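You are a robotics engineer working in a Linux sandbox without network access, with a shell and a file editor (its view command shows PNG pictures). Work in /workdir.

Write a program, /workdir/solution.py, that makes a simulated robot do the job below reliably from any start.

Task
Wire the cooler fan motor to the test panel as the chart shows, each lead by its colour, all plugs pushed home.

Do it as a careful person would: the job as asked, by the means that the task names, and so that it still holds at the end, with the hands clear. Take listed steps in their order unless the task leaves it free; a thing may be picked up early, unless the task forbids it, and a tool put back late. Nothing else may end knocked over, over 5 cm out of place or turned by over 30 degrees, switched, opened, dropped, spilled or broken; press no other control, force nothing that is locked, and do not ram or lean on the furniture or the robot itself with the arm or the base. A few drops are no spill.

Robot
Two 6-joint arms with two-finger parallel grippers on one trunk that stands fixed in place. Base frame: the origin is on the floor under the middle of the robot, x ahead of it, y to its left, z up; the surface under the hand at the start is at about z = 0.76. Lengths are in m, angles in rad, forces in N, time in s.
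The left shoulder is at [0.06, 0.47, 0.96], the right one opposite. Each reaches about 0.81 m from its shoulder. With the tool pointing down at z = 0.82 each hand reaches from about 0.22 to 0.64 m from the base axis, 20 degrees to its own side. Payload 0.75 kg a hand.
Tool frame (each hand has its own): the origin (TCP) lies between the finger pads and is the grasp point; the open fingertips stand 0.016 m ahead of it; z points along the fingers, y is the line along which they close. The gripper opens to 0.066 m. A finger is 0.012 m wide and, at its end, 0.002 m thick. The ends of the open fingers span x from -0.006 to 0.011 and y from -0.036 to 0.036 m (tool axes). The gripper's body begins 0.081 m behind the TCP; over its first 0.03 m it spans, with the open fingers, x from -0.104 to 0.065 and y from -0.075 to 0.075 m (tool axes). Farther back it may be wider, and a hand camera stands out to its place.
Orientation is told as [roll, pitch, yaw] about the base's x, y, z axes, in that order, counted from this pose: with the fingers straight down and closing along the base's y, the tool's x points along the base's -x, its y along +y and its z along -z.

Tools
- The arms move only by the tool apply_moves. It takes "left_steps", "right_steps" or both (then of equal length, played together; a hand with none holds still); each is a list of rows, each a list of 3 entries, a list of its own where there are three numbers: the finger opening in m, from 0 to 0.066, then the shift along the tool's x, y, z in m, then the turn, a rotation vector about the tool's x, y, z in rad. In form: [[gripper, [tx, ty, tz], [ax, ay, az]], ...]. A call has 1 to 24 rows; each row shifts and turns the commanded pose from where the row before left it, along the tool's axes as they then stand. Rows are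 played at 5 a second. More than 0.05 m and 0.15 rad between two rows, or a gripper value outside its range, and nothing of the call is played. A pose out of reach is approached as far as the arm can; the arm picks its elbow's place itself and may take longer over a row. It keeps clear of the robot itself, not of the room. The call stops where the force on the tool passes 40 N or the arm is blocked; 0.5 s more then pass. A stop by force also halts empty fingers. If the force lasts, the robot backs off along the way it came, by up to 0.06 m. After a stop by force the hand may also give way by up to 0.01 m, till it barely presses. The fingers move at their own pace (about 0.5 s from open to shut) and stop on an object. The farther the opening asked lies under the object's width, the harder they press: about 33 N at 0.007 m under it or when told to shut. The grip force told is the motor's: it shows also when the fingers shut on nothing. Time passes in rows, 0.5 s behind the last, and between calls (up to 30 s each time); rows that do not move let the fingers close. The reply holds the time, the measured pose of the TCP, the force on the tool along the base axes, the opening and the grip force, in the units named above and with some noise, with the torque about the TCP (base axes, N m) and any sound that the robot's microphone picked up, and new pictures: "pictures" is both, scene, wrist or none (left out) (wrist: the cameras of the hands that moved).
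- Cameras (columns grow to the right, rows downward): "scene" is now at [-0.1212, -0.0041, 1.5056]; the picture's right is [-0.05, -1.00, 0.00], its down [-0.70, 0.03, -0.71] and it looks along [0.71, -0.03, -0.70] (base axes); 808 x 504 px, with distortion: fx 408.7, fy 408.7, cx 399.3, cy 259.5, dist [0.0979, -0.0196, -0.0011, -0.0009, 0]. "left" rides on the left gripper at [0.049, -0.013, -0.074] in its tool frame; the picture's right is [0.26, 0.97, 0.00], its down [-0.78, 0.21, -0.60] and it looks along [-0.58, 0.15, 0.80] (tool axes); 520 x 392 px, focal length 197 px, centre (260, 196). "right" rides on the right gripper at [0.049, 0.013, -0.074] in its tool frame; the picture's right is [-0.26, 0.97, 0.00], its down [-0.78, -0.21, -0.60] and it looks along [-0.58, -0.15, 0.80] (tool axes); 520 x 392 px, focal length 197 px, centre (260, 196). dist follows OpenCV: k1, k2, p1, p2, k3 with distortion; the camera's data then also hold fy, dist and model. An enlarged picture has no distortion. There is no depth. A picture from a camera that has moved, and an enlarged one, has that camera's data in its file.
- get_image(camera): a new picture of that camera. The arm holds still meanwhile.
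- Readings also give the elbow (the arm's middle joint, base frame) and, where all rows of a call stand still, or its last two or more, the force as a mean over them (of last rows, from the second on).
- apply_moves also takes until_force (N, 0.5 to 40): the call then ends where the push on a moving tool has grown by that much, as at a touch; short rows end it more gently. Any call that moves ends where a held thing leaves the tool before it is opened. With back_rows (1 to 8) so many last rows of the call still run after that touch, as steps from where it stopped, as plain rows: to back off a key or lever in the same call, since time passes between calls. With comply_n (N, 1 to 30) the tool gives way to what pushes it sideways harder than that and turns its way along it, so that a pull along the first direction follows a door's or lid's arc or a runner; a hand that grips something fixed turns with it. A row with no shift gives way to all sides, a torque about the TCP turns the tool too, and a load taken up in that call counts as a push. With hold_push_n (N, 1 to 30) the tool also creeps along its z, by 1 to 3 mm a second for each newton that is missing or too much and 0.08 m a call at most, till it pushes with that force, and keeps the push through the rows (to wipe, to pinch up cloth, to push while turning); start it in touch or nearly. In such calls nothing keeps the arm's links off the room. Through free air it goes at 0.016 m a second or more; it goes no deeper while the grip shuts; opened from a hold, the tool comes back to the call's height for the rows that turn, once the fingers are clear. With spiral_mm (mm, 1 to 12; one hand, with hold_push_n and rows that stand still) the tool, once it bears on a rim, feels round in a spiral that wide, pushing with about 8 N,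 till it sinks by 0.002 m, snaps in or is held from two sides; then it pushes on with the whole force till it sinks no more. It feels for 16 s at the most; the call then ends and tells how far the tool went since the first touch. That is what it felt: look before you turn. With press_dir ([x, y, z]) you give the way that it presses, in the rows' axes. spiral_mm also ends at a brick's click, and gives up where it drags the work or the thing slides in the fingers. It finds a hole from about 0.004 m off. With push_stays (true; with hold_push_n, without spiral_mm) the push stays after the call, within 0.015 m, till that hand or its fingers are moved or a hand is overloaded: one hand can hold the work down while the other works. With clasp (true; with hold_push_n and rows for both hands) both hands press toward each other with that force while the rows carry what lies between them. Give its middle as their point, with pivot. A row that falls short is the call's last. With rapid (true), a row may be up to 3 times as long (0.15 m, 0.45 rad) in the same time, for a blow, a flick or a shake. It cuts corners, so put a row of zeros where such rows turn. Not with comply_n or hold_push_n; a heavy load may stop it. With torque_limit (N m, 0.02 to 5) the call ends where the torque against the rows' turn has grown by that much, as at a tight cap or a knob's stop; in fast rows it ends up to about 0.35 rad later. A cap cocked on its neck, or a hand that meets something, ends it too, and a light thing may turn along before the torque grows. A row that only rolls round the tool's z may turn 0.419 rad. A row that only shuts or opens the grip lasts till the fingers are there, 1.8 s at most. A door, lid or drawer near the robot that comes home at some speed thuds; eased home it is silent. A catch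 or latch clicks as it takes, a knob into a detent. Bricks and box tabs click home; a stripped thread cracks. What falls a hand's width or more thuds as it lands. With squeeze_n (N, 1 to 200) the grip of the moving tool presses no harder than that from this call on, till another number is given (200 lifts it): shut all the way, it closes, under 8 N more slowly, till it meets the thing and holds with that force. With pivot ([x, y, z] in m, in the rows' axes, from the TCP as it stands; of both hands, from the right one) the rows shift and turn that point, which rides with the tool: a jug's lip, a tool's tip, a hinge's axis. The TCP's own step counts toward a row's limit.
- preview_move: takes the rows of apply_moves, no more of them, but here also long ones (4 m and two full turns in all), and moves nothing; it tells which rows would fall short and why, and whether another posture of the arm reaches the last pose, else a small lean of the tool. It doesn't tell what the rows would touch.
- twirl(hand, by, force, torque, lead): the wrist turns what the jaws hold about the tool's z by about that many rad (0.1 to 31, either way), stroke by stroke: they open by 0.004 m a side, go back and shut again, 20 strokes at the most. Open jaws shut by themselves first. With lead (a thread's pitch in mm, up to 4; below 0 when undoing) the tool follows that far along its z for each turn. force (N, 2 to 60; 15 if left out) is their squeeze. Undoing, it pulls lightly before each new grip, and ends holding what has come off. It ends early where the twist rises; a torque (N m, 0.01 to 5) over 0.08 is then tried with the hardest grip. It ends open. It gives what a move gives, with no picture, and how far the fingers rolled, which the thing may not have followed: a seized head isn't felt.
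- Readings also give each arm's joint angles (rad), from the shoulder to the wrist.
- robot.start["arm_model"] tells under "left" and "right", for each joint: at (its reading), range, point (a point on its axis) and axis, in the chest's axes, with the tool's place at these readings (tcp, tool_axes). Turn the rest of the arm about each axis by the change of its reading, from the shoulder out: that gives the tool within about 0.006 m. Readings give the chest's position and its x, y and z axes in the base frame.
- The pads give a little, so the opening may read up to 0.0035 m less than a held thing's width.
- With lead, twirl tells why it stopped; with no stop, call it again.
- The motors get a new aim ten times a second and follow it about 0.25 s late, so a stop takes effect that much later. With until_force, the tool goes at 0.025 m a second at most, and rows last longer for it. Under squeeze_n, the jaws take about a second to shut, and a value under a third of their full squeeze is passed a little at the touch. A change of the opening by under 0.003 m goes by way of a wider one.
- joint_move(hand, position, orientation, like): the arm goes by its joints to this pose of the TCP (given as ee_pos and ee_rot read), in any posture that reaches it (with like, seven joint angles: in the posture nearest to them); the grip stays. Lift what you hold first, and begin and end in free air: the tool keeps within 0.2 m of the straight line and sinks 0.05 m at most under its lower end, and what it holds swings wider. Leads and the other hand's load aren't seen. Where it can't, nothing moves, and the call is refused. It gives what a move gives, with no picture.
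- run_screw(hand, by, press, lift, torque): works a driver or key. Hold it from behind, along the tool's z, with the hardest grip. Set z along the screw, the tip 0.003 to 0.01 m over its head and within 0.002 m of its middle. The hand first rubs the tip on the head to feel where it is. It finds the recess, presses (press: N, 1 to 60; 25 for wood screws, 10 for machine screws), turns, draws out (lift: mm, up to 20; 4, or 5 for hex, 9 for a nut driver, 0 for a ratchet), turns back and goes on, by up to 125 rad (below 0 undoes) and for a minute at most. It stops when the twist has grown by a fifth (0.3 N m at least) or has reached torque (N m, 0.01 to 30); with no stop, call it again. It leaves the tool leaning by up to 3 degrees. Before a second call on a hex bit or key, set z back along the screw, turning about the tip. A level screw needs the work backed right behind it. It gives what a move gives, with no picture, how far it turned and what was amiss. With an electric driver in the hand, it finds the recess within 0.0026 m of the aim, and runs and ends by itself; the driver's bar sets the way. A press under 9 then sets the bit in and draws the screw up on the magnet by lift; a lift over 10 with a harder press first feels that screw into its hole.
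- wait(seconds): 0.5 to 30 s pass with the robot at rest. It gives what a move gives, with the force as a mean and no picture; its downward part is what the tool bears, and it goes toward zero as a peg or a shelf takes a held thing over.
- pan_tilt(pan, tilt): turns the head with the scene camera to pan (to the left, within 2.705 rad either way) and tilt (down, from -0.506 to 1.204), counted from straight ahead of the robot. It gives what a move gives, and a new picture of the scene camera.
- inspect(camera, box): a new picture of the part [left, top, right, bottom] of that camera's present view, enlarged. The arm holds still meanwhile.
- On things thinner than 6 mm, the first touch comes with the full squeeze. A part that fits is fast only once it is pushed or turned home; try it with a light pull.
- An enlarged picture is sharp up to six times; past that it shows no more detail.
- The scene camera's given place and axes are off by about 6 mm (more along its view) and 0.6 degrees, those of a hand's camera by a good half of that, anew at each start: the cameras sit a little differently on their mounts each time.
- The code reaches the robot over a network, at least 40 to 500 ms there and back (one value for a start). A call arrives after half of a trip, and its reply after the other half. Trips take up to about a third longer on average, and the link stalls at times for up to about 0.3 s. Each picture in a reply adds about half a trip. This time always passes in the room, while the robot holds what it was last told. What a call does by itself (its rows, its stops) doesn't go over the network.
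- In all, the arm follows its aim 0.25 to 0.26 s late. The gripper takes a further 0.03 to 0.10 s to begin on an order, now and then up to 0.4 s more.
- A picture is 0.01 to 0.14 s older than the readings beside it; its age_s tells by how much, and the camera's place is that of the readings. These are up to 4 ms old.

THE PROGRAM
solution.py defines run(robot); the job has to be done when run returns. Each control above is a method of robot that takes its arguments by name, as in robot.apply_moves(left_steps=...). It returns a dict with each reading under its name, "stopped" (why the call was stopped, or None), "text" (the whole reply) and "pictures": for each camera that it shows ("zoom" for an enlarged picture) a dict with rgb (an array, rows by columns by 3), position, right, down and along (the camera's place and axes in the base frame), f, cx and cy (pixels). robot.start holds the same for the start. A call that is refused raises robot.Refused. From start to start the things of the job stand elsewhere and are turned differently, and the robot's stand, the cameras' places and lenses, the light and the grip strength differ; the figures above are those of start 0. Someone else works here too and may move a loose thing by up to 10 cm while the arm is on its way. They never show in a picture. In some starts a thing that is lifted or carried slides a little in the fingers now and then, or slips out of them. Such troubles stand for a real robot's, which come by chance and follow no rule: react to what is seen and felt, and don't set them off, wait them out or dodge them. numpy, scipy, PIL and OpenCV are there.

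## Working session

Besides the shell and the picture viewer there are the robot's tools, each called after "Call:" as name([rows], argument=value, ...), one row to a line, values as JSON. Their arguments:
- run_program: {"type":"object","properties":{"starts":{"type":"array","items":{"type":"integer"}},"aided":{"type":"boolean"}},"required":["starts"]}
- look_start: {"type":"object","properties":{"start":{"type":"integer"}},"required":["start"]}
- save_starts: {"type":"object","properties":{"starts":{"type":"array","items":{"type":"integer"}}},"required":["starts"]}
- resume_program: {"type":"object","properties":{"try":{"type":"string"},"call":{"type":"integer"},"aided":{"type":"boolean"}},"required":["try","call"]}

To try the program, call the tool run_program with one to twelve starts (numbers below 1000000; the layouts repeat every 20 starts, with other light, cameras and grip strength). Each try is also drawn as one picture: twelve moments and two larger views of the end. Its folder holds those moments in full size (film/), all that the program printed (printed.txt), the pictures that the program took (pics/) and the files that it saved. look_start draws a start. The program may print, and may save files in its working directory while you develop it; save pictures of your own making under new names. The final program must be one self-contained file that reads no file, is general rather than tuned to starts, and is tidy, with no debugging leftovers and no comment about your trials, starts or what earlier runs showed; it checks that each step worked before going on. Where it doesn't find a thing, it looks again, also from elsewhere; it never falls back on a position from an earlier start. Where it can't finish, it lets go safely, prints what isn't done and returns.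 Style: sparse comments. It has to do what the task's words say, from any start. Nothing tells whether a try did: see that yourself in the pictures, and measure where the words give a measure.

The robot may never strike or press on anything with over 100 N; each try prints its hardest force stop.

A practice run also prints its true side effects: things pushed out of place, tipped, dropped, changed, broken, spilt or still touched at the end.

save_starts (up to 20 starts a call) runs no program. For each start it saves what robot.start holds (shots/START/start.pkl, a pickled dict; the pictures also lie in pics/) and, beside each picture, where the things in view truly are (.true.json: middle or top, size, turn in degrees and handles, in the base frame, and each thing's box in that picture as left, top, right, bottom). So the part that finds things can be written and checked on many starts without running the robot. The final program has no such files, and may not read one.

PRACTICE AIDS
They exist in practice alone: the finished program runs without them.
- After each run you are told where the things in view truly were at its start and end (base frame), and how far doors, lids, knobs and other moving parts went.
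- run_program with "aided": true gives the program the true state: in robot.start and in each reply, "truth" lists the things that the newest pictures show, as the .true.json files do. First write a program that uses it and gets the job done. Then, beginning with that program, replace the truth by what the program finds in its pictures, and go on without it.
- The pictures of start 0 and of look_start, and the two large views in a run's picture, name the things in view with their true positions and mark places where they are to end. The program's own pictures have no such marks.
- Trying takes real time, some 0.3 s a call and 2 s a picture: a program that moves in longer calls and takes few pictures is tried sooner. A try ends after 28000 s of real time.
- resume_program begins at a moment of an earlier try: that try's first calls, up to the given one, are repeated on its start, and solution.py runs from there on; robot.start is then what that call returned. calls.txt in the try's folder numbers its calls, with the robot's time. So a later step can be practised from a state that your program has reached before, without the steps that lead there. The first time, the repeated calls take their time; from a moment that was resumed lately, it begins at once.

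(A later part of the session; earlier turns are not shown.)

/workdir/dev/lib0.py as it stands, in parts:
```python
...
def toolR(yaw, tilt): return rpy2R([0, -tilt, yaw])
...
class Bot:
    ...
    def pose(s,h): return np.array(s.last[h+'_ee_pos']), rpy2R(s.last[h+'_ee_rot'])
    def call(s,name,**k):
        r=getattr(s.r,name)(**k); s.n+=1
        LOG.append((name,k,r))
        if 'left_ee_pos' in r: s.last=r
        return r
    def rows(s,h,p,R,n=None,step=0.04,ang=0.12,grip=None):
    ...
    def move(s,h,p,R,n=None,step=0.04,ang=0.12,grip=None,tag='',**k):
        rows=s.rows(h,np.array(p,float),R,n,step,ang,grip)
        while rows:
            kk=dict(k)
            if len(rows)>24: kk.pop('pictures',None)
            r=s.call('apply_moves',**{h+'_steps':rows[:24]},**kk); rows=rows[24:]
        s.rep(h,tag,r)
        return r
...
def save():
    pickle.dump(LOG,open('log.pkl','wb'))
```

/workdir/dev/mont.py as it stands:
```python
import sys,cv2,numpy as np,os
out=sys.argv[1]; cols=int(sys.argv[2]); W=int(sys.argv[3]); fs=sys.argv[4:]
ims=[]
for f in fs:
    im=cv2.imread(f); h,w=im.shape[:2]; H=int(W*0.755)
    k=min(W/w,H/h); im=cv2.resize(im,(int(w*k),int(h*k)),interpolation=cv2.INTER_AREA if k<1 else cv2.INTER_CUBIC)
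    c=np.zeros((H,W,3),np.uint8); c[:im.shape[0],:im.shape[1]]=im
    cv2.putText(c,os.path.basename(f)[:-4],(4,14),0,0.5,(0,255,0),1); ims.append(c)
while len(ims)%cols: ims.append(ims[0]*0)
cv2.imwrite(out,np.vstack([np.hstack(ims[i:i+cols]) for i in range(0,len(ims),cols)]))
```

View /workdir/pics/a.png

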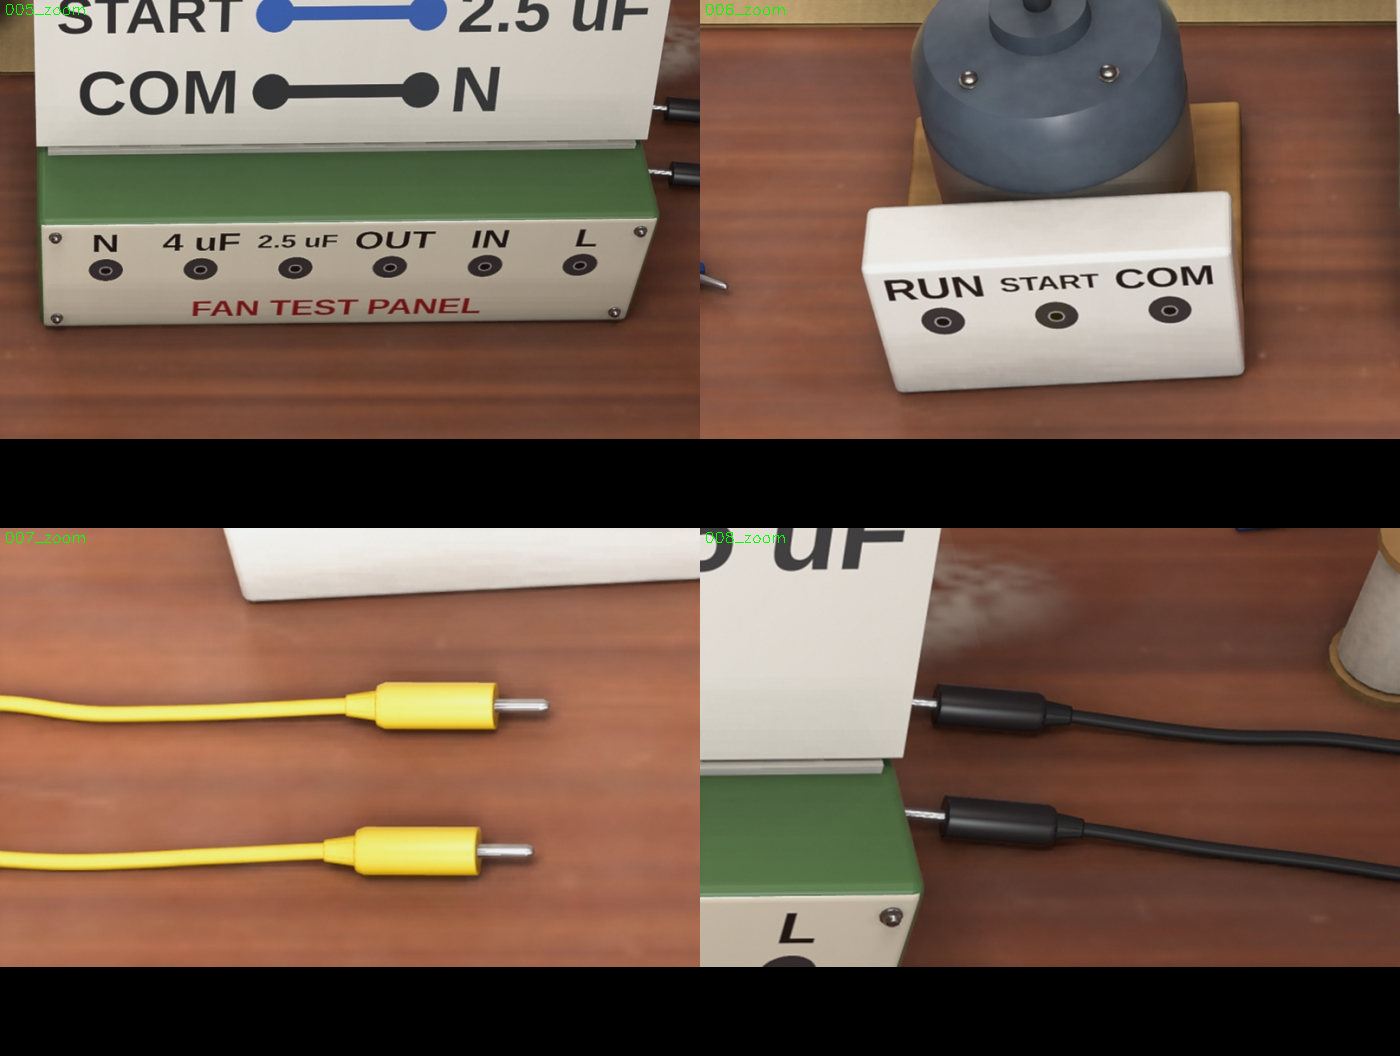

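View /workdir/pics/b.png

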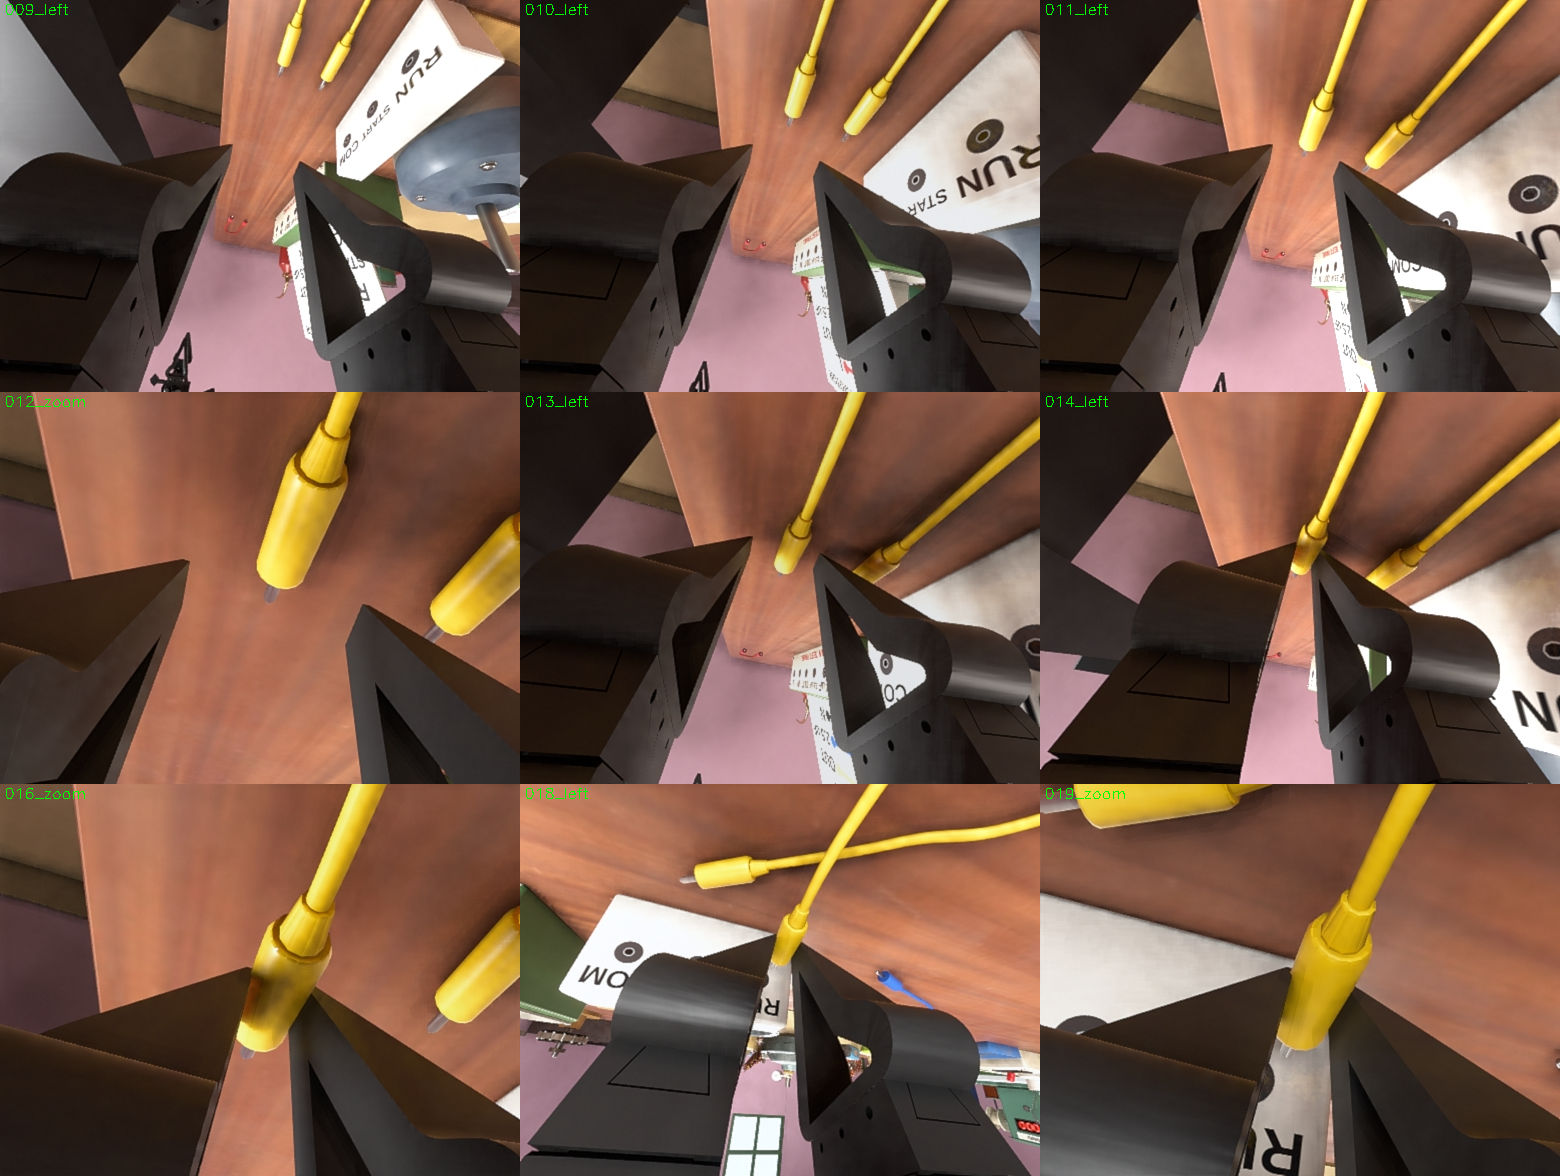

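```bash
cd /workdir; cat > dev/kin.py <<'E'
import numpy as np
from scipy.spatial.transform import Rotation as Rot
J6=[0,1,3,4,5,6]
def axrot(a,t):
    K=np.array([[0,-a[2],a[1]],[a[2],0,-a[0]],[-a[1],a[0],0]])
    return np.eye(3)+np.sin(t)*K+(1-np.cos(t))*K@K
class Arm:
    def __init__(s,start,h):
        m=start['arm_model'][h]; c=np.array(start['chest position'])
        s.at=np.array(m['at'])[J6]; s.rng=np.array(m['range'])[J6]
        s.pt=np.array(m['point'])[J6]+c; a=np.array(m['axis'])[J6]; s.ax=a/np.linalg.norm(a,axis=1)[:,None]
        s.tcp=np.array(m['tcp'])+c; s.R=Rot.from_matrix(np.array(m['tool_axes']).T).as_matrix()
    def fk(s,q,jac=False):
        R=np.eye(3); t=np.zeros(3); P=[];A=[]
        for i in range(6):
            P.append(R@s.pt[i]+t); A.append(R@s.ax[i])
            Ri=axrot(s.ax[i],q[i]-s.at[i]); t=R@(s.pt[i]-Ri@s.pt[i])+t; R=R@Ri
        p=R@s.tcp+t
        if not jac: return p,R@s.R
        A=np.array(A);P=np.array(P)
        return p,R@s.R,np.vstack([np.cross(A,p-P).T,A.T]),P
    def ik(s,p,R,q0,it=40):
        q=np.array(q0,float)
        for _ in range(it):
            pp,RR,J,_P=s.fk(q,True)
            e=np.r_[p-pp,Rot.from_matrix(R@RR.T).as_rotvec()]
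            if np.abs(e).max()<1e-6: break
            dq=J.T@np.linalg.solve(J@J.T+1e-5*np.eye(6),e)
            q+=dq*min(1,0.4/np.abs(dq).max())
        return q,np.abs(e).max()
E
cat > dev/t1.py <<'E'
import sys,pickle,cv2; sys.path.insert(0,'dev')
from kin import *; from lib0 import *
st=pickle.load(open('shots/0/start.pkl','rb'))
for h in('left','right'):
    A=Arm(st,h); p,R,J,P=A.fk(np.zeros(6),True); print(h,p,'\n',R,'\n',P,'\n',J[3:].T)
L=pickle.load(open('runs/003_start0/log.pkl','rb'))
A=Arm(st,'left')
for n,k,r in L:
    if 'left_ee_pos' in r:
        q=np.array(r['left_joint angles'])[J6]; p,R=A.fk(q); print(n,q,(p-r['left_ee_pos'])*1e3)
z=L[3][2]['pictures']['zoom']; g=cv2.cvtColor(z['rgb'],cv2.COLOR_RGB2GRAY)
def blobs(g,thr):
    n,lab,stt,c=cv2.connectedComponentsWithStats((g<thr).astype(np.uint8))
    return [(c[i],stt[i]) for i in range(1,n) if 400<stt[i,4]<1500 and 1.2<stt[i,2]/stt[i,3]<2.1 and stt[i,4]>0.6*stt[i,2]*stt[i,3]]
def hit(z,uv,p0,n):
    d=z['along']+z['right']*(uv[0]-z['cx'])/z['f']+z['down']*(uv[1]-z['cy'])/z['f']
    return z['position']+d*((p0-z['position'])@n)/(d@n)
for z,c,yaw,dep,corners in((L[3][2]['pictures']['zoom'],[0.515,-0.118,0.76],1,0.0625,np.array([[41,225],[658,217],[626,321],[44,327]])*808/700),(L[4][2]['pictures']['zoom'],[0.495,0.141,0.76],4,0.065,np.array([[162,270],[536,252],[545,374],[196,392]])*808/700)):
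    g=cv2.cvtColor(z['rgb'],cv2.COLOR_RGB2GRAY)
    a=np.radians(yaw); d=np.array([np.cos(a),np.sin(a),0]); e=np.array([-d[1],d[0],0]); p0=np.array(c)-dep*d
    for cc,s in blobs(g,110):
        P=hit(z,cc,p0,d)-p0; print(cc,s[2:], P@e,P[2], (hit(z,cc+[s[2],0],p0,d)-p0-P)@e)
    for cc in corners:
        P=hit(z,cc,p0,d)-p0; print('corner',P@e,P[2])
E
python3 dev/t1.py
```

```text
left [0.1193 0.47   1.7599] 
 [[ 1.      0.0008 -0.0007]
 [-0.0008  1.      0.    ]
 [ 0.0007 -0.      1.    ]] 
 [[0.0598 0.4701 0.9122]
 [0.0598 0.4701 0.9602]
 [0.1194 0.4701 1.2602]
 [0.1194 0.4701 1.4601]
 [0.1194 0.47   1.5602]
 [0.1194 0.47   1.6649]] 
 [[ 0.      0.     -1.    ]
 [ 0.      1.      0.    ]
 [ 0.      1.     -0.    ]
 [-0.      0.0001 -1.    ]
 [ 0.      1.     -0.    ]
 [-0.0001 -0.     -1.    ]]
right [ 0.1191 -0.4699  1.7599] 
 [[ 1.     -0.0007 -0.001 ]
 [ 0.0007  1.     -0.    ]
 [ 0.001   0.      1.    ]] 
 [[ 0.0598 -0.4699  0.9122]
 [ 0.0598 -0.4699  0.9602]
 [ 0.1193 -0.4699  1.2602]
 [ 0.1192 -0.4699  1.4602]
 [ 0.1192 -0.4699  1.5602]
 [ 0.1192 -0.4699  1.6649]] 
 [[ 0.      0.      1.    ]
 [-0.      1.      0.    ]
 [-0.      1.      0.    ]
 [-0.0001 -0.0001  1.    ]
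 [ 0.0001  1.      0.0001]
 [-0.0002 -0.0001  1.    ]]
apply_moves [0.923 0.365 1.194 0.    1.599 0.918] [0.1554 0.3072 0.1605]
apply_moves [-0.014 -0.374  1.834  0.01   1.695 -0.012] [0.0411 0.1268 0.4522]
pan_tilt [-0.014 -0.374  1.834  0.01   1.696 -0.014] [-0.0586  0.0241  0.0549]
apply_moves [ 0.663  0.152  1.957  0.548  0.801 -1.265] [-0.0882 -0.099   0.0874]
apply_moves [ 0.667  0.342  2.028  0.759  0.586 -1.536] [-0.3483 -0.1571  0.3615]
apply_moves [ 0.667  0.417  2.04   0.862  0.525 -1.656] [0.1556 0.0688 0.1842]
apply_moves [ 0.667  0.473  2.04   0.939  0.494 -1.744] [-0.0866 -0.2222  0.4581]
apply_moves [ 0.667  0.475  2.04   0.937  0.49  -1.737] [-0.2039 -0.2373 -0.0411]
apply_moves [ 0.667  0.394  2.04   0.796  0.557 -1.574] [-0.2274 -0.1563  0.6304]
apply_moves [ 1.03   0.365  2.079 -0.813  0.613  1.752] [-0.3906 -0.0169  0.2915]
apply_moves [ 0.932  0.407  1.998 -0.78   0.604  1.63 ] [-0.3453  0.1183  0.1066]
[668.9361 305.2816] [ 41  25 767] -0.11014363976916279 0.0408085249339053 -0.01585728170514207
[559.4077 306.5106] [ 40  26 758] -0.06797256969168149 0.04091761468216193 -0.015442609615113432
[340.502 309.   ] [ 40  25 741] 0.016163207820199595 0.04111534186826482 -0.01538760191625897
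[449.5172 307.8422] [ 40  25 754] -0.025718679986983968 0.04096783587946584 -0.015415628037643965
[121.6898 311.4027] [ 39  26 735] 0.10007248251399643 0.04136376560977595 -0.014948677049834587
[231.0734 310.1644] [ 39  25 736] 0.05815249257792392 0.041261918069818826 -0.014975389254204649
corner 0.1283061002022966 0.07200163034275664
corner -0.13785895369128462 0.07213181907458366
corner -0.13969057006371957 -0.0001700899676506662
corner 0.12748713409836446 0.0010632079376781123
[542.0786 357.0685] [ 49  31 992] -0.044142990437548775 0.03851985394152746 -0.014906177771929128
[411.3432 363.5193] [ 49  31 982] -0.004279857727065777 0.038794722715734364 -0.01480101141714356
[280.2028 370.1704] [ 49  30 986] 0.035547476197650384 0.03898220617684145 -0.01469738221707577
corner 0.0585752726034544 0.06881882372581571
corner -0.06935435354425319 0.0679008178616044
corner -0.06850205081846687 -0.0013452223385880258
corner 0.058402637646260955 -0.0006633208048130168
```

```bash
cd /workdir; cat >> dev/lib0.py <<'E'
def proj(z,P):
    v=np.array(P)-z['position']; return np.array([z['cx']+z['f']*(v@z['right'])/(v@z['along']),z['cy']+z['f']*(v@z['down'])/(v@z['along'])]).T
CAM={'left':np.array([0.049,-0.013,-0.074]),'right':np.array([0.049,0.013,-0.074])}
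CAX={'left':np.array([[0.26,0.97,0],[-0.78,0.21,-0.60],[-0.58,0.15,0.80]]),'right':np.array([[-0.26,0.97,0],[-0.78,-0.21,-0.60],[-0.58,-0.15,0.80]])}
def camof(b,h):
    p,R=b.pose(h); a=CAX[h]@R.T
    return dict(position=p+R@CAM[h],right=a[0],down=a[1],along=a[2],f=197.4,cx=260,cy=196)
def zoomat(b,h,P,k):
    u,v=proj(camof(b,h),P); w,hh=260/k,196/k
    u=np.clip(u,w,520-w); v=np.clip(v,hh,392-hh)
    return b.call('inspect',camera=h,box=[int(u-w),int(v-hh),int(u+w),int(v+hh)])
E
cat > dev/e2.py <<'E'
def run(robot):
    try: main(robot)
    finally: save()
def main(robot):
    b=Bot(robot)
    T={}
    for a in robot.start['truth']: T.setdefault(a['name'],[]).append(a)
    b.move('right',[0.3,-0.3,1.1],toolR(0,0),tag='park')
    pl=T['yellow banana plug'][0]
    c=np.array(pl['centre']); yaw=np.radians(pl['yaw']-90)
    th=np.radians(20)
    R=toolR(yaw,th); d=np.array([np.cos(yaw),np.sin(yaw),0])
    g=c-0.006*d
    b.move('left',g+[0,0,0.1],R,grip=0.03,tag='above')
    b.move('left',g+[0,0,0.03],R,tag='above',pictures='wrist')
    r=b.move('left',g+[0,0,-0.002],R,step=0.008,tag='down',pictures='wrist')
    r=b.move('left',g+[0,0,-0.002],R,n=3,grip=0.0,tag='close')
    r=b.move('left',g+[0,0,0.06],R,tag='lift')
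    z=b.call('inspect',camera='left',box=[230,100,330,200])
    m=T['cooler fan motor'][0]
    yaw=np.radians(m['yaw']+90); d=np.array([np.cos(yaw),np.sin(yaw),0]); e=np.array([-d[1],d[0],0])
    s=np.array(m['centre'])-0.065*d+0.04*e; s[2]=0.80
    R=toolR(yaw,th)
    r=b.move('left',s-0.075*d+[0,0,0.045],R,tag='front',pictures='wrist')
    r=b.move('left',s-0.075*d+[0,0,0.010],R,tag='front',pictures='wrist')
    r=b.move('left',s-0.055*d+[0,0,0.010],R,tag='front',pictures='wrist')
    # observer
    az=np.radians(58); el=np.radians(27)
    v=np.cos(el)*(np.cos(az)*d+np.sin(az)*e)-np.sin(el)*np.array([0,0,1])
    Ro=toolR(yaw+az,np.pi/2-el-np.radians(18))
    po=s-0.25*v-Ro@CAM['right']
    print(b.call('preview_move',right_steps=Bot(type('o',(),{'start':b.last})).rows('right',po,Ro,n=1))['text'])
    b.move('right',po+[0,-0.08,0.12],Ro,tag='obs')
    b.move('right',po,Ro,tag='obs',pictures='both')
    zoomat(b,'right',s-0.02*d,4)
    zoomat(b,'left',s-0.02*d,3)
    p=b.cmd['left'][0]
    for ax in (e,np.array([0,0,1.]),d):
        for k in (1,2,3,4,5,3,1,-1,-3,-5,-3,-1,0):
            r=b.move('left',p+ax*k*0.0015,R,n=1,tag='step %d'%k)
            print('     q',r['left_joint angles'],(np.array(r['left_ee_pos'])-p)*1e3)
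            if k in(5,-5,0): zoomat(b,'right',s-0.02*d,4)
E
cat dev/lib0.py dev/e2.py > solution.py
```

```text
(no output)
```

Call:
run_program(starts=[0], aided=true)

```text
start 0: the program ran to its end; ended at 62 s after 63 calls; force stops 0; side effects: tr yellow lead a is still touched; picture: runs/004_start0/film.png
truly, at the start (base frame, m): red test lead middle [0.353, -0.424, 0.763]; red banana plug middle [0.338, -0.328, 0.766], turned -6.0 degrees; red banana plug middle [0.382, -0.332, 0.766], turned -6.0 degrees; yellow test lead middle [0.369, 0.282, 0.762]; yellow banana plug middle [0.346, 0.143, 0.766], turned -1.0 degrees; yellow banana plug middle [0.39, 0.143, 0.766], turned -1.0 degrees; blue test lead middle [0.505, 0.413, 0.762]; blue banana plug middle [0.441, 0.31, 0.766], turned -22.0 degrees; blue banana plug middle [0.482, 0.294, 0.766], turned -22.0 degrees; black test lead middle [0.55, -0.406, 0.763]; black banana plug middle [0.541, -0.3, 0.766], turned -8.0 degrees; black banana plug middle [0.584, -0.306, 0.766], turned -8.0 degrees; cooler fan motor middle [0.495, 0.141, 0.843], turned -86.0 degrees; wiring chart middle [0.535, -0.118, 0.926], turned -89.0 degrees; fan test panel middle [0.515, -0.118, 0.797], turned -89.0 degrees; green motor cover middle [0.675, 0.075, 0.778], turned 90.0 degrees
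truly, at the end (base frame, m): red test lead middle [0.353, -0.424, 0.763]; red banana plug middle [0.338, -0.328, 0.766], turned -6.0 degrees; red banana plug middle [0.382, -0.332, 0.766], turned -6.0 degrees; yellow test lead middle [0.275, 0.218, 0.745]; yellow banana plug middle [0.38, 0.179, 0.798], turned -115.0 degrees; yellow banana plug middle [0.384, 0.139, 0.766], turned -135.0 degrees; blue test lead middle [0.505, 0.413, 0.762]; blue banana plug middle [0.441, 0.31, 0.766], turned -22.0 degrees; cooler fan motor middle [0.495, 0.141, 0.843], turned -86.0 degrees; wiring chart middle [0.535, -0.118, 0.926], turned -89.0 degrees; fan test panel middle [0.515, -0.118, 0.797], turned -89.0 degrees; green motor cover middle [0.675, 0.075, 0.778], turned 90.0 degrees; grey motor cover middle [0.703, 0.205, 0.778], turned 90.0 degrees; cardboard sheet middle [0.761, 0.273, 0.762], turned 90.0 degrees; white polybag middle [0.779, 0.05, 0.771]
left t 51.5 cmd [0.377  0.1728 0.81  ] err mm [-2.0911  0.7543 -2.8   ] deg [ 0.   0.4 -0.1] F [-2.1, 1.5, -1.6] w 0.0099 32.9 STOP None
     q [0.881, 0.428, 0.0, 1.93, -0.478, 0.635, 1.316] [ 2.3979  1.0682 -2.8   ]
51 step 4 left t 52.4 cmd [0.3785 0.173  0.81  ] err mm [-2.2874  0.8497 -2.4   ] deg [-0.   0.4  0. ] F [-3.3, 3.6, -1.7] w 0.0099 32.2 STOP None
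     q [0.878, 0.428, 0.0, 1.929, -0.478, 0.635, 1.312] [ 3.6979  1.2682 -2.4   ]
52 step 5 left t 53.3 cmd [0.38   0.1731 0.81  ] err mm [-1.7838 -0.455  -0.9   ] deg [-0.2  0.2 -0. ] F [-2.8, 4.3, -0.9] w 0.0099 33.0 STOP None
     q [0.876, 0.428, 0.0, 1.922, -0.475, 0.637, 1.307] [ 5.6979  0.0682 -0.9   ]
54 step 3 left t 54.6 cmd [0.377  0.1728 0.81  ] err mm [ 1.3089 -0.4457 -0.8   ] deg [-0.3  0.2  0.1] F [0.3, -1.1, -0.4] w 0.0099 32.9 STOP None
     q [0.876, 0.428, 0.0, 1.922, -0.475, 0.637, 1.311] [ 5.7979 -0.1318 -0.8   ]
55 step 1 left t 55.5 cmd [0.374  0.1726 0.81  ] err mm [ 1.7016 -0.9364 -1.5   ] deg [-0.2  0.3  0.1] F [3.7, -4.0, -1.7] w 0.0099 32.7 STOP None
     q [0.883, 0.428, 0.0, 1.925, -0.476, 0.637, 1.319] [ 3.1979 -0.8318 -1.5   ]
56 step -1 left t 56.4 cmd [0.371  0.1724 0.81  ] err mm [ 0.9943 -0.6272 -3.3   ] deg [-0.   0.4  0.1] F [4.1, -4.2, -2.6] w 0.0099 33.2 STOP None
     q [0.89, 0.428, 0.0, 1.932, -0.48, 0.637, 1.328] [-0.5021 -0.7318 -3.3   ]
57 step -3 left t 57.3 cmd [0.368  0.1722 0.81  ] err mm [ 0.987  -0.1179 -4.4   ] deg [0.1 0.5 0.1] F [5.7, -5.5, -4.5] w 0.0099 32.9 STOP None
     q [0.895, 0.428, 0.0, 1.939, -0.482, 0.637, 1.335] [-3.5021 -0.4318 -4.4   ]
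58 step -5 left t 58.2 cmd [0.365 0.172 0.81 ] err mm [ 0.9797  1.4914 -5.8   ] deg [0.4 0.6 0.1] F [5.4, -6.0, -4.4] w 0.0099 33.2 STOP None
     q [0.901, 0.426, 0.0, 1.948, -0.487, 0.637, 1.346] [-6.5021  0.9682 -5.8   ]
60 step -3 left t 59.5 cmd [0.368  0.1722 0.81  ] err mm [-2.213   1.0821 -4.9   ] deg [ 0.4  0.6 -0. ] F [0.6, -1.8, -3.7] w 0.0099 33.7 STOP None
     q [0.901, 0.424, 0.0, 1.948, -0.487, 0.637, 1.342] [-6.7021  0.7682 -4.9   ]
61 step -1 left t 60.4 cmd [0.371  0.1724 0.81  ] err mm [-2.2057  2.2728 -4.1   ] deg [ 0.4  0.6 -0. ] F [-0.5, 1.4, -2.9] w 0.0099 32.7 STOP None
     q [0.894, 0.424, 0.0, 1.946, -0.483, 0.637, 1.332] [-3.7021  2.1682 -4.1   ]
62 step 0 left t 61.4 cmd [0.3725 0.1725 0.81  ] err mm [-1.9021  0.7682 -2.7   ] deg [ 0.1  0.5 -0.2] F [-2.0, 2.7, -2.4] w 0.0099 33.2 STOP None
     q [0.89, 0.422, 0.0, 1.939, -0.48, 0.637, 1.325] [-1.9021  0.7682 -2.7   ]
```

```bash
cd /workdir; d=$(ls -d runs/* | tail -1); cut -c1-200 $d/printed.txt; ls $d/pics | grep png | tr '\n' ' '
```

```text
1 park right t 1.5 cmd [ 0.3 -0.3  1.1] err mm [ 2.3  1.9 -1.1] deg [-0.1  0.1 -0.1] F [5.9, 4.2, 2.5] w 0.0662 0.1 STOP None
2 above left t 5.0 cmd [0.3461 0.149  0.866 ] err mm [ 1.2953 -1.8991  5.6   ] deg [-0.5 -0.3 -0. ] F [0.0, -0.5, 4.0] w 0.0297 0.1 STOP None
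3 above left t 6.1 cmd [0.3461 0.149  0.796 ] err mm [ 1.8953 -2.8991  6.5   ] deg [-0.6 -0.5 -0.3] F [1.4, -1.2, 3.0] w 0.0297 0.1 STOP None
4 down left t 8.0 cmd [0.3461 0.149  0.764 ] err mm [ 3.6953 -2.9991 16.1   ] deg [-1.2 -0.3  0.5] F [-8.0, 10.7, 27.7] w 0.0283 0.1 STOP None
5 close left t 9.6 cmd [0.3461 0.149  0.764 ] err mm [11.5953 -2.5991 16.    ] deg [-1.5 -1.6  0.7] F [-2.5, 4.7, 18.8] w 0.0099 33.3 STOP None
6 lift left t 10.7 cmd [0.3461 0.149  0.826 ] err mm [-2.7047  2.4009 -8.2   ] deg [0.6 0.7 0.1] F [1.7, -0.9, -6.3] w 0.0099 33.4 STOP None
8 front left t 14.6 cmd [0.3526 0.1711 0.845 ] err mm [-0.1508  0.5633  1.9   ] deg [-0.5  0.1 -0.1] F [-4.0, 5.3, 1.5] w 0.0099 33.1 STOP None
9 front left t 15.6 cmd [0.3526 0.1711 0.81  ] err mm [ 2.2492 -2.3367  6.5   ] deg [-0.7 -0.2  0.3] F [1.7, -0.3, 3.4] w 0.0099 33.4 STOP None
10 front left t 16.6 cmd [0.3725 0.1725 0.81  ] err mm [-1.0021 -0.1318  3.2   ] deg [-0.4 -0.   0.1] F [-3.9, 4.8, 0.5] w 0.0099 33.4 STOP None
every row is in reach
12 obs right t 19.9 cmd [ 0.3751 -0.0296  1.0158] err mm [-0.0027 -4.0808 -0.82  ] deg [-0.5  0.1 -0.5] F [-4.6, -5.7, -1.1] w 0.0662 0.0 STOP None
13 obs right t 21.4 cmd [0.3751 0.0504 0.8958] err mm [-1.3027 -3.3808 -0.22  ] deg [-0.4  0.   0.1] F [-4.5, -6.3, 2.3] w 0.0662 0.0 STOP None
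16 step 1 left t 23.2 cmd [0.3724 0.174  0.81  ] err mm [-0.2974 -2.7281  3.3   ] deg [-0.5 -0.   0.1] F [-1.3, -0.1, 1.4] w 0.0099 32.9 STOP None
     q [0.892, 0.41, 0.0, 1.937, -0.482, 0.639, 1.33] [-0.4021 -1.2318  3.3   ]
17 step 2 left t 24.1 cmd [0.3723 0.1755 0.81  ] err mm [ 0.3072 -2.9245  2.8   ] deg [-0.4 -0.   0.1] F [1.9, -2.8, 0.5] w 0.0099 32.8 STOP None
     q [0.888, 0.41, 0.0, 1.939, -0.482, 0.637, 1.328] [0.0979 0.0682 2.8   ]
18 step 3 left t 25.1 cmd [0.3722 0.177  0.81  ] err mm [ 0.7118 -2.9208  2.    ] deg [-0.4  0.1  0.2] F [1.2, -3.5, 1.6] w 0.0099 33.2 STOP None
     q [0.885, 0.41, 0.0, 1.943, -0.482, 0.634, 1.326] [0.3979 1.5682 2.    ]
19 step 4 left t 26.2 cmd [0.3721 0.1785 0.81  ] err mm [ 0.9165 -2.5172  1.1   ] deg [-0.3  0.2  0.2] F [2.8, -4.2, 0.7] w 0.0099 33.5 STOP None
     q [0.881, 0.41, 0.0, 1.946, -0.482, 0.632, 1.325] [0.4979 3.4682 1.1   ]
20 step 5 left t 27.1 cmd [0.372 0.18  0.81 ] err mm [-0.2789 -1.7135 -0.9   ] deg [-0.   0.3  0.1] F [3.3, -5.5, -1.3] w 0.0099 33.2 STOP None
     q [0.88, 0.41, 0.0, 1.955, -0.483, 0.628, 1.325] [-0.8021  5.7682 -0.9   ]
22 step 3 left t 28.4 cmd [0.3722 0.177  0.81  ] err mm [-0.1882  1.6792 -0.9   ] deg [-0.   0.3  0.2] F [-2.1, 3.2, -1.3] w 0.0099 32.9 STOP None
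     q [0.88, 0.41, 0.0, 1.957, -0.483, 0.628, 1.325] [-0.5021  6.1682 -0.9   ]
23 step 1 left t 29.3 cmd [0.3724 0.174  0.81  ] err mm [0.1026 0.2719 1.7   ] deg [-0.3  0.1 -0.1] F [-3.4, 4.7, 0.2] w 0.0099 33.1 STOP None
     q [0.885, 0.41, 0.0, 1.946, -0.483, 0.634, 1.325] [-0.0021  1.7682  1.7   ]
24 step -1 left t 30.2 cmd [0.3726 0.171  0.81  ] err mm [0.6933 0.9646 3.4   ] deg [-0.5 -0.   0.1] F [-5.0, 5.1, 2.0] w 0.0099 33.2 STOP None
     q [0.887, 0.41, 0.0, 1.937, -0.48, 0.639, 1.323] [ 0.7979 -0.5318  3.4   ]
25 step -3 left t 31.2 cmd [0.3728 0.168  0.81  ] err mm [0.984  0.4573 3.1   ] deg [-0.5 -0.  -0.2] F [-2.6, 6.9, 2.1] w 0.0099 33.1 STOP None
     q [0.892, 0.417, 0.0, 1.925, -0.478, 0.644, 1.323] [ 1.2979 -4.0318  3.1   ]
26 step -5 left t 32.1 cmd [0.373  0.1651 0.81  ] err mm [0.7748 0.3499 3.    ] deg [-0.4 -0.  -0.2] F [-4.3, 6.5, 2.6] w 0.0099 33.2 STOP None
     q [0.897, 0.424, 0.0, 1.915, -0.476, 0.649, 1.323] [ 1.2979 -7.1318  3.    ]
28 step -3 left t 33.5 cmd [0.3728 0.168  0.81  ] err mm [ 1.184  -2.7427  3.    ] deg [-0.4 -0.  -0.1] F [0.0, -1.5, 0.7] w 0.0099 32.9 STOP None
     q [0.897, 0.424, 0.0, 1.913, -0.476, 0.649, 1.325] [ 1.4979 -7.2318  3.    ]
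29 step -1 left t 34.4 cmd [0.3726 0.171  0.81  ] err mm [ 0.4933 -2.7354  1.    ] deg [-0.2  0.2 -0.1] F [2.2, -3.9, -0.6] w 0.0099 33.1 STOP None
     q [0.895, 0.424, 0.0, 1.92, -0.476, 0.648, 1.325] [ 0.5979 -4.2318  1.    ]
30 step 0 left t 35.3 cmd [0.3725 0.1725 0.81  ] err mm [-0.1021 -2.2318 -0.7   ] deg [-0.   0.3  0. ] F [3.3, -4.5, -1.7] w 0.0099 33.4 STOP None
     q [0.892, 0.424, 0.0, 1.927, -0.476, 0.644, 1.325] [-0.1021 -2.2318 -0.7   ]
32 step 1 left t 36.5 cmd [0.3725 0.1725 0.8115] err mm [-0.0021 -1.9318 -2.2   ] deg [-0.   0.4  0. ] F [3.3, -4.5, -2.1] w 0.0099 33.6 STOP None
     q [0.892, 0.424, 0.0, 1.927, -0.476, 0.644, 1.325] [-0.0021 -1.9318 -0.7   ]
33 step 2 left t 37.4 cmd [0.3725 0.1725 0.813 ] err mm [ 0.0979 -1.8318 -3.5   ] deg [-0.   0.4 -0.1] F [4.0, -4.6, -3.2] w 0.0099 33.2 STOP None
     q [0.89, 0.424, 0.0, 1.929, -0.476, 0.644, 1.321] [ 0.0979 -1.8318 -0.5   ]
34 step 3 left t 38.3 cmd [0.3725 0.1725 0.8145] err mm [-0.3021 -1.3318 -5.    ] deg [ 0.1  0.5 -0.2] F [2.6, -3.9, -5.1] w 0.0099 33.2 STOP None
     q [0.89, 0.424, 0.0, 1.929, -0.473, 0.646, 1.318] [-0.3021 -1.3318 -0.5   ]
35 step 4 left t 39.3 cmd [0.3725 0.1725 0.816 ] err mm [-0.4021 -0.7318 -6.4   ] deg [ 0.1  0.5 -0.2] F [3.5, -4.0, -5.8] w 0.0099 33.6 STOP None
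     q [0.89, 0.424, 0.0, 1.929, -0.473, 0.648, 1.316] [-0.4021 -0.7318 -0.4   ]
36 step 5 left t 40.2 cmd [0.3725 0.1725 0.8175] err mm [-0.6021 -0.4318 -5.7   ] deg [ 0.2  0.5 -0.1] F [3.8, -5.6, -5.4] w 0.0099 33.9 STOP None
     q [0.89, 0.417, 0.0, 1.929, -0.469, 0.653, 1.312] [-0.6021 -0.4318  1.8   ]
38 step 3 left t 41.4 cmd [0.3725 0.1725 0.8145] err mm [-0.6021 -0.3318 -2.6   ] deg [ 0.1  0.5 -0. ] F [3.0, -4.1, -2.7] w 0.0099 32.9 STOP None
     q [0.89, 0.417, 0.0, 1.929, -0.469, 0.653, 1.314] [-0.6021 -0.3318  1.9   ]
39 step 1 left t 42.4 cmd [0.3725 0.1725 0.8115] err mm [ 0.0979 -1.7318  0.5   ] deg [-0.1  0.3 -0.1] F [2.3, -2.3, -0.2] w 0.0099 32.8 STOP None
     q [0.89, 0.417, 0.0, 1.929, -0.475, 0.648, 1.319] [ 0.0979 -1.7318  2.    ]
40 step -1 left t 43.3 cmd [0.3725 0.1725 0.8085] err mm [ 1.0979 -2.7318  4.    ] deg [-0.5 -0.  -0.1] F [1.3, -2.0, 2.8] w 0.0099 32.9 STOP None
     q [0.89, 0.417, 0.0, 1.929, -0.48, 0.639, 1.325] [ 1.0979 -2.7318  2.5   ]
41 step -3 left t 44.2 cmd [0.3725 0.1725 0.8055] err mm [ 1.4979 -2.9318  5.7   ] deg [-0.6 -0.2 -0.1] F [0.8, -0.8, 4.4] w 0.0099 32.9 STOP None
     q [0.89, 0.419, 0.0, 1.932, -0.485, 0.63, 1.333] [ 1.4979 -2.9318  1.2   ]
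42 step -5 left t 45.1 cmd [0.3725 0.1725 0.8025] err mm [ 1.0979 -2.6318  4.7   ] deg [-0.6 -0.2 -0. ] F [-0.5, 1.2, 2.5] w 0.0099 33.4 STOP None
     q [0.89, 0.429, 0.0, 1.932, -0.49, 0.625, 1.34] [ 1.0979 -2.6318 -2.8   ]
44 step -3 left t 46.4 cmd [0.3725 0.1725 0.8055] err mm [ 1.0979 -2.5318  1.4   ] deg [-0.5 -0.1 -0.1] F [2.2, -2.2, 0.3] w 0.0099 32.8 STOP None
     q [0.89, 0.429, 0.0, 1.932, -0.492, 0.625, 1.34] [ 1.0979 -2.5318 -3.1   ]
45 step -1 left t 47.4 cmd [0.3725 0.1725 0.8085] err mm [ 0.4979 -1.8318 -1.9   ] deg [-0.3  0.1 -0.1] F [3.0, -2.5, -2.6] w 0.0099 33.1 STOP None
     q [0.89, 0.429, 0.0, 1.934, -0.487, 0.628, 1.333] [ 0.4979 -1.8318 -3.4   ]
46 step 0 left t 48.3 cmd [0.3725 0.1725 0.81  ] err mm [-0.3021 -0.7318 -3.5   ] deg [-0.   0.4 -0.1] F [1.6, -1.9, -3.7] w 0.0099 33.0 STOP None
     q [0.89, 0.429, 0.0, 1.934, -0.482, 0.634, 1.328] [-0.3021 -0.7318 -3.5   ]
48 step 1 left t 49.6 cmd [0.374  0.1726 0.81  ] err mm [-1.5984 -0.6364 -3.3   ] deg [ 0.1  0.4 -0.2] F [1.4, -1.7, -2.8] w 0.0099 33.5 STOP None
     q [0.89, 0.429, 0.0, 1.934, -0.482, 0.635, 1.326] [-0.1021 -0.5318 -3.3   ]
49 step 2 left t 50.5 cmd [0.3755 0.1727 0.81  ] err mm [-2.2947  0.0589 -3.3   ] deg [ 0.1  0.4 -0.2] F [-0.4, 0.4, -3.5] w 0.0099 33.0 STOP None
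     q [0.887, 0.429, 0.0, 1.934, -0.48, 0.635, 1.321] [ 0.6979  0.2682 -3.3   ]
50 step 3 left t 51.5 cmd [0.377  0.1728 0.81  ] err mm [-2.0911  0.7543 -2.8   ] deg [ 0.   0.4 -0.1] F [-2.1, 1.5, -1.6] w 0.0099 32.9 STOP None
     q [0.881, 0.428, 0.0, 1.93, -0.478, 0.635, 1.316] [ 2.3979  1.0682 -2.8   ]
51 step 4 left t 52.4 cmd [0.3785 0.173  0.81  ] err mm [-2.2874  0.8497 -2.4   ] deg [-0.   0.4  0. ] F [-3.3, 3.6, -1.7] w 0.0099 32.2 STOP None
     q [0.878, 0.428, 0.0, 1.929, -0.478, 0.635, 1.312] [ 3.6979  1.2682 -2.4   ]
52 step 5 left t 53.3 cmd [0.38   0.1731 0.81  ] err mm [-1.7838 -0.455  -0.9   ] deg [-0.2  0.2 -0. ] F [-2.8, 4.3, -0.9] w 0.0099 33.0 STOP None
     q [0.876, 0.428, 0.0, 1.922, -0.475, 0.637, 1.307] [ 5.6979  0.0682 -0.9   ]
54 step 3 left t 54.6 cmd [0.377  0.1728 0.81  ] err mm [ 1.3089 -0.4457 -0.8   ] deg [-0.3  0.2  0.1] F [0.3, -1.1, -0.4] w 0.0099 32.9 STOP None
     q [0.876, 0.428, 0.0, 1.922, -0.475, 0.637, 1.311] [ 5.7979 -0.1318 -0.8   ]
55 step 1 left t 55.5 cmd [0.374  0.1726 0.81  ] err mm [ 1.7016 -0.9364 -1.5   ] deg [-0.2  0.3  0.1] F [3.7, -4.0, -1.7] w 0.0099 32.7 STOP None
     q [0.883, 0.428, 0.0, 1.925, -0.476, 0.637, 1.319] [ 3.1979 -0.8318 -1.5   ]
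56 step -1 left t 56.4 cmd [0.371  0.1724 0.81  ] err mm [ 0.9943 -0.6272 -3.3   ] deg [-0.   0.4  0.1] F [4.1, -4.2, -2.6] w 0.0099 33.2 STOP None
     q [0.89, 0.428, 0.0, 1.932, -0.48, 0.637, 1.328] [-0.5021 -0.7318 -3.3   ]
57 step -3 left t 57.3 cmd [0.368  0.1722 0.81  ] err mm [ 0.987  -0.1179 -4.4   ] deg [0.1 0.5 0.1] F [5.7, -5.5, -4.5] w 0.0099 32.9 STOP None
     q [0.895, 0.428, 0.0, 1.939, -0.482, 0.637, 1.335] [-3.5021 -0.4318 -4.4   ]
58 step -5 left t 58.2 cmd [0.365 0.172 0.81 ] err mm [ 0.9797  1.4914 -5.8   ] deg [0.4 0.6 0.1] F [5.4, -6.0, -4.4] w 0.0099 33.2 STOP None
     q [0.901, 0.426, 0.0, 1.948, -0.487, 0.637, 1.346] [-6.5021  0.9682 -5.8   ]
60 step -3 left t 59.5 cmd [0.368  0.1722 0.81  ] err mm [-2.213   1.0821 -4.9   ] deg [ 0.4  0.6 -0. ] F [0.6, -1.8, -3.7] w 0.0099 33.7 STOP None
     q [0.901, 0.424, 0.0, 1.948, -0.487, 0.637, 1.342] [-6.7021  0.7682 -4.9   ]
61 step -1 left t 60.4 cmd [0.371  0.1724 0.81  ] err mm [-2.2057  2.2728 -4.1   ] deg [ 0.4  0.6 -0. ] F [-0.5, 1.4, -2.9] w 0.0099 32.7 STOP None
     q [0.894, 0.424, 0.0, 1.946, -0.483, 0.637, 1.332] [-3.7021  2.1682 -4.1   ]
62 step 0 left t 61.4 cmd [0.3725 0.1725 0.81  ] err mm [-1.9021  0.7682 -2.7   ] deg [ 0.1  0.5 -0.2] F [-2.0, 2.7, -2.4] w 0.0099 33.2 STOP None
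     q [0.89, 0.422, 0.0, 1.939, -0.48, 0.637, 1.325] [-1.9021  0.7682 -2.7   ]
000_left.png 000_right.png 000_scene.png 004_left.png 005_left.png 009_zoom.png 010_left.png 011_left.png 012_left.png 016_right.png 016_scene.png 017_zoom.png 018_zoom.png 025_zoom.png 031_zoom.png 036_zoom.png 043_zoom.png 050_zoom.png 054_zoom.png 061_zoom.png 068_zoom.png 073_zoom.png 
```

```bash
cd /workdir/runs/004_start0/pics; python3 ../../../dev/mont.py /workdir/pics/b.png 3 520 005_left.png 009_zoom.png 010_left.png 011_left.png 012_left.png 018_zoom.png 016_right.png 017_zoom.png 016_scene.png
```

```text
(no output)
```

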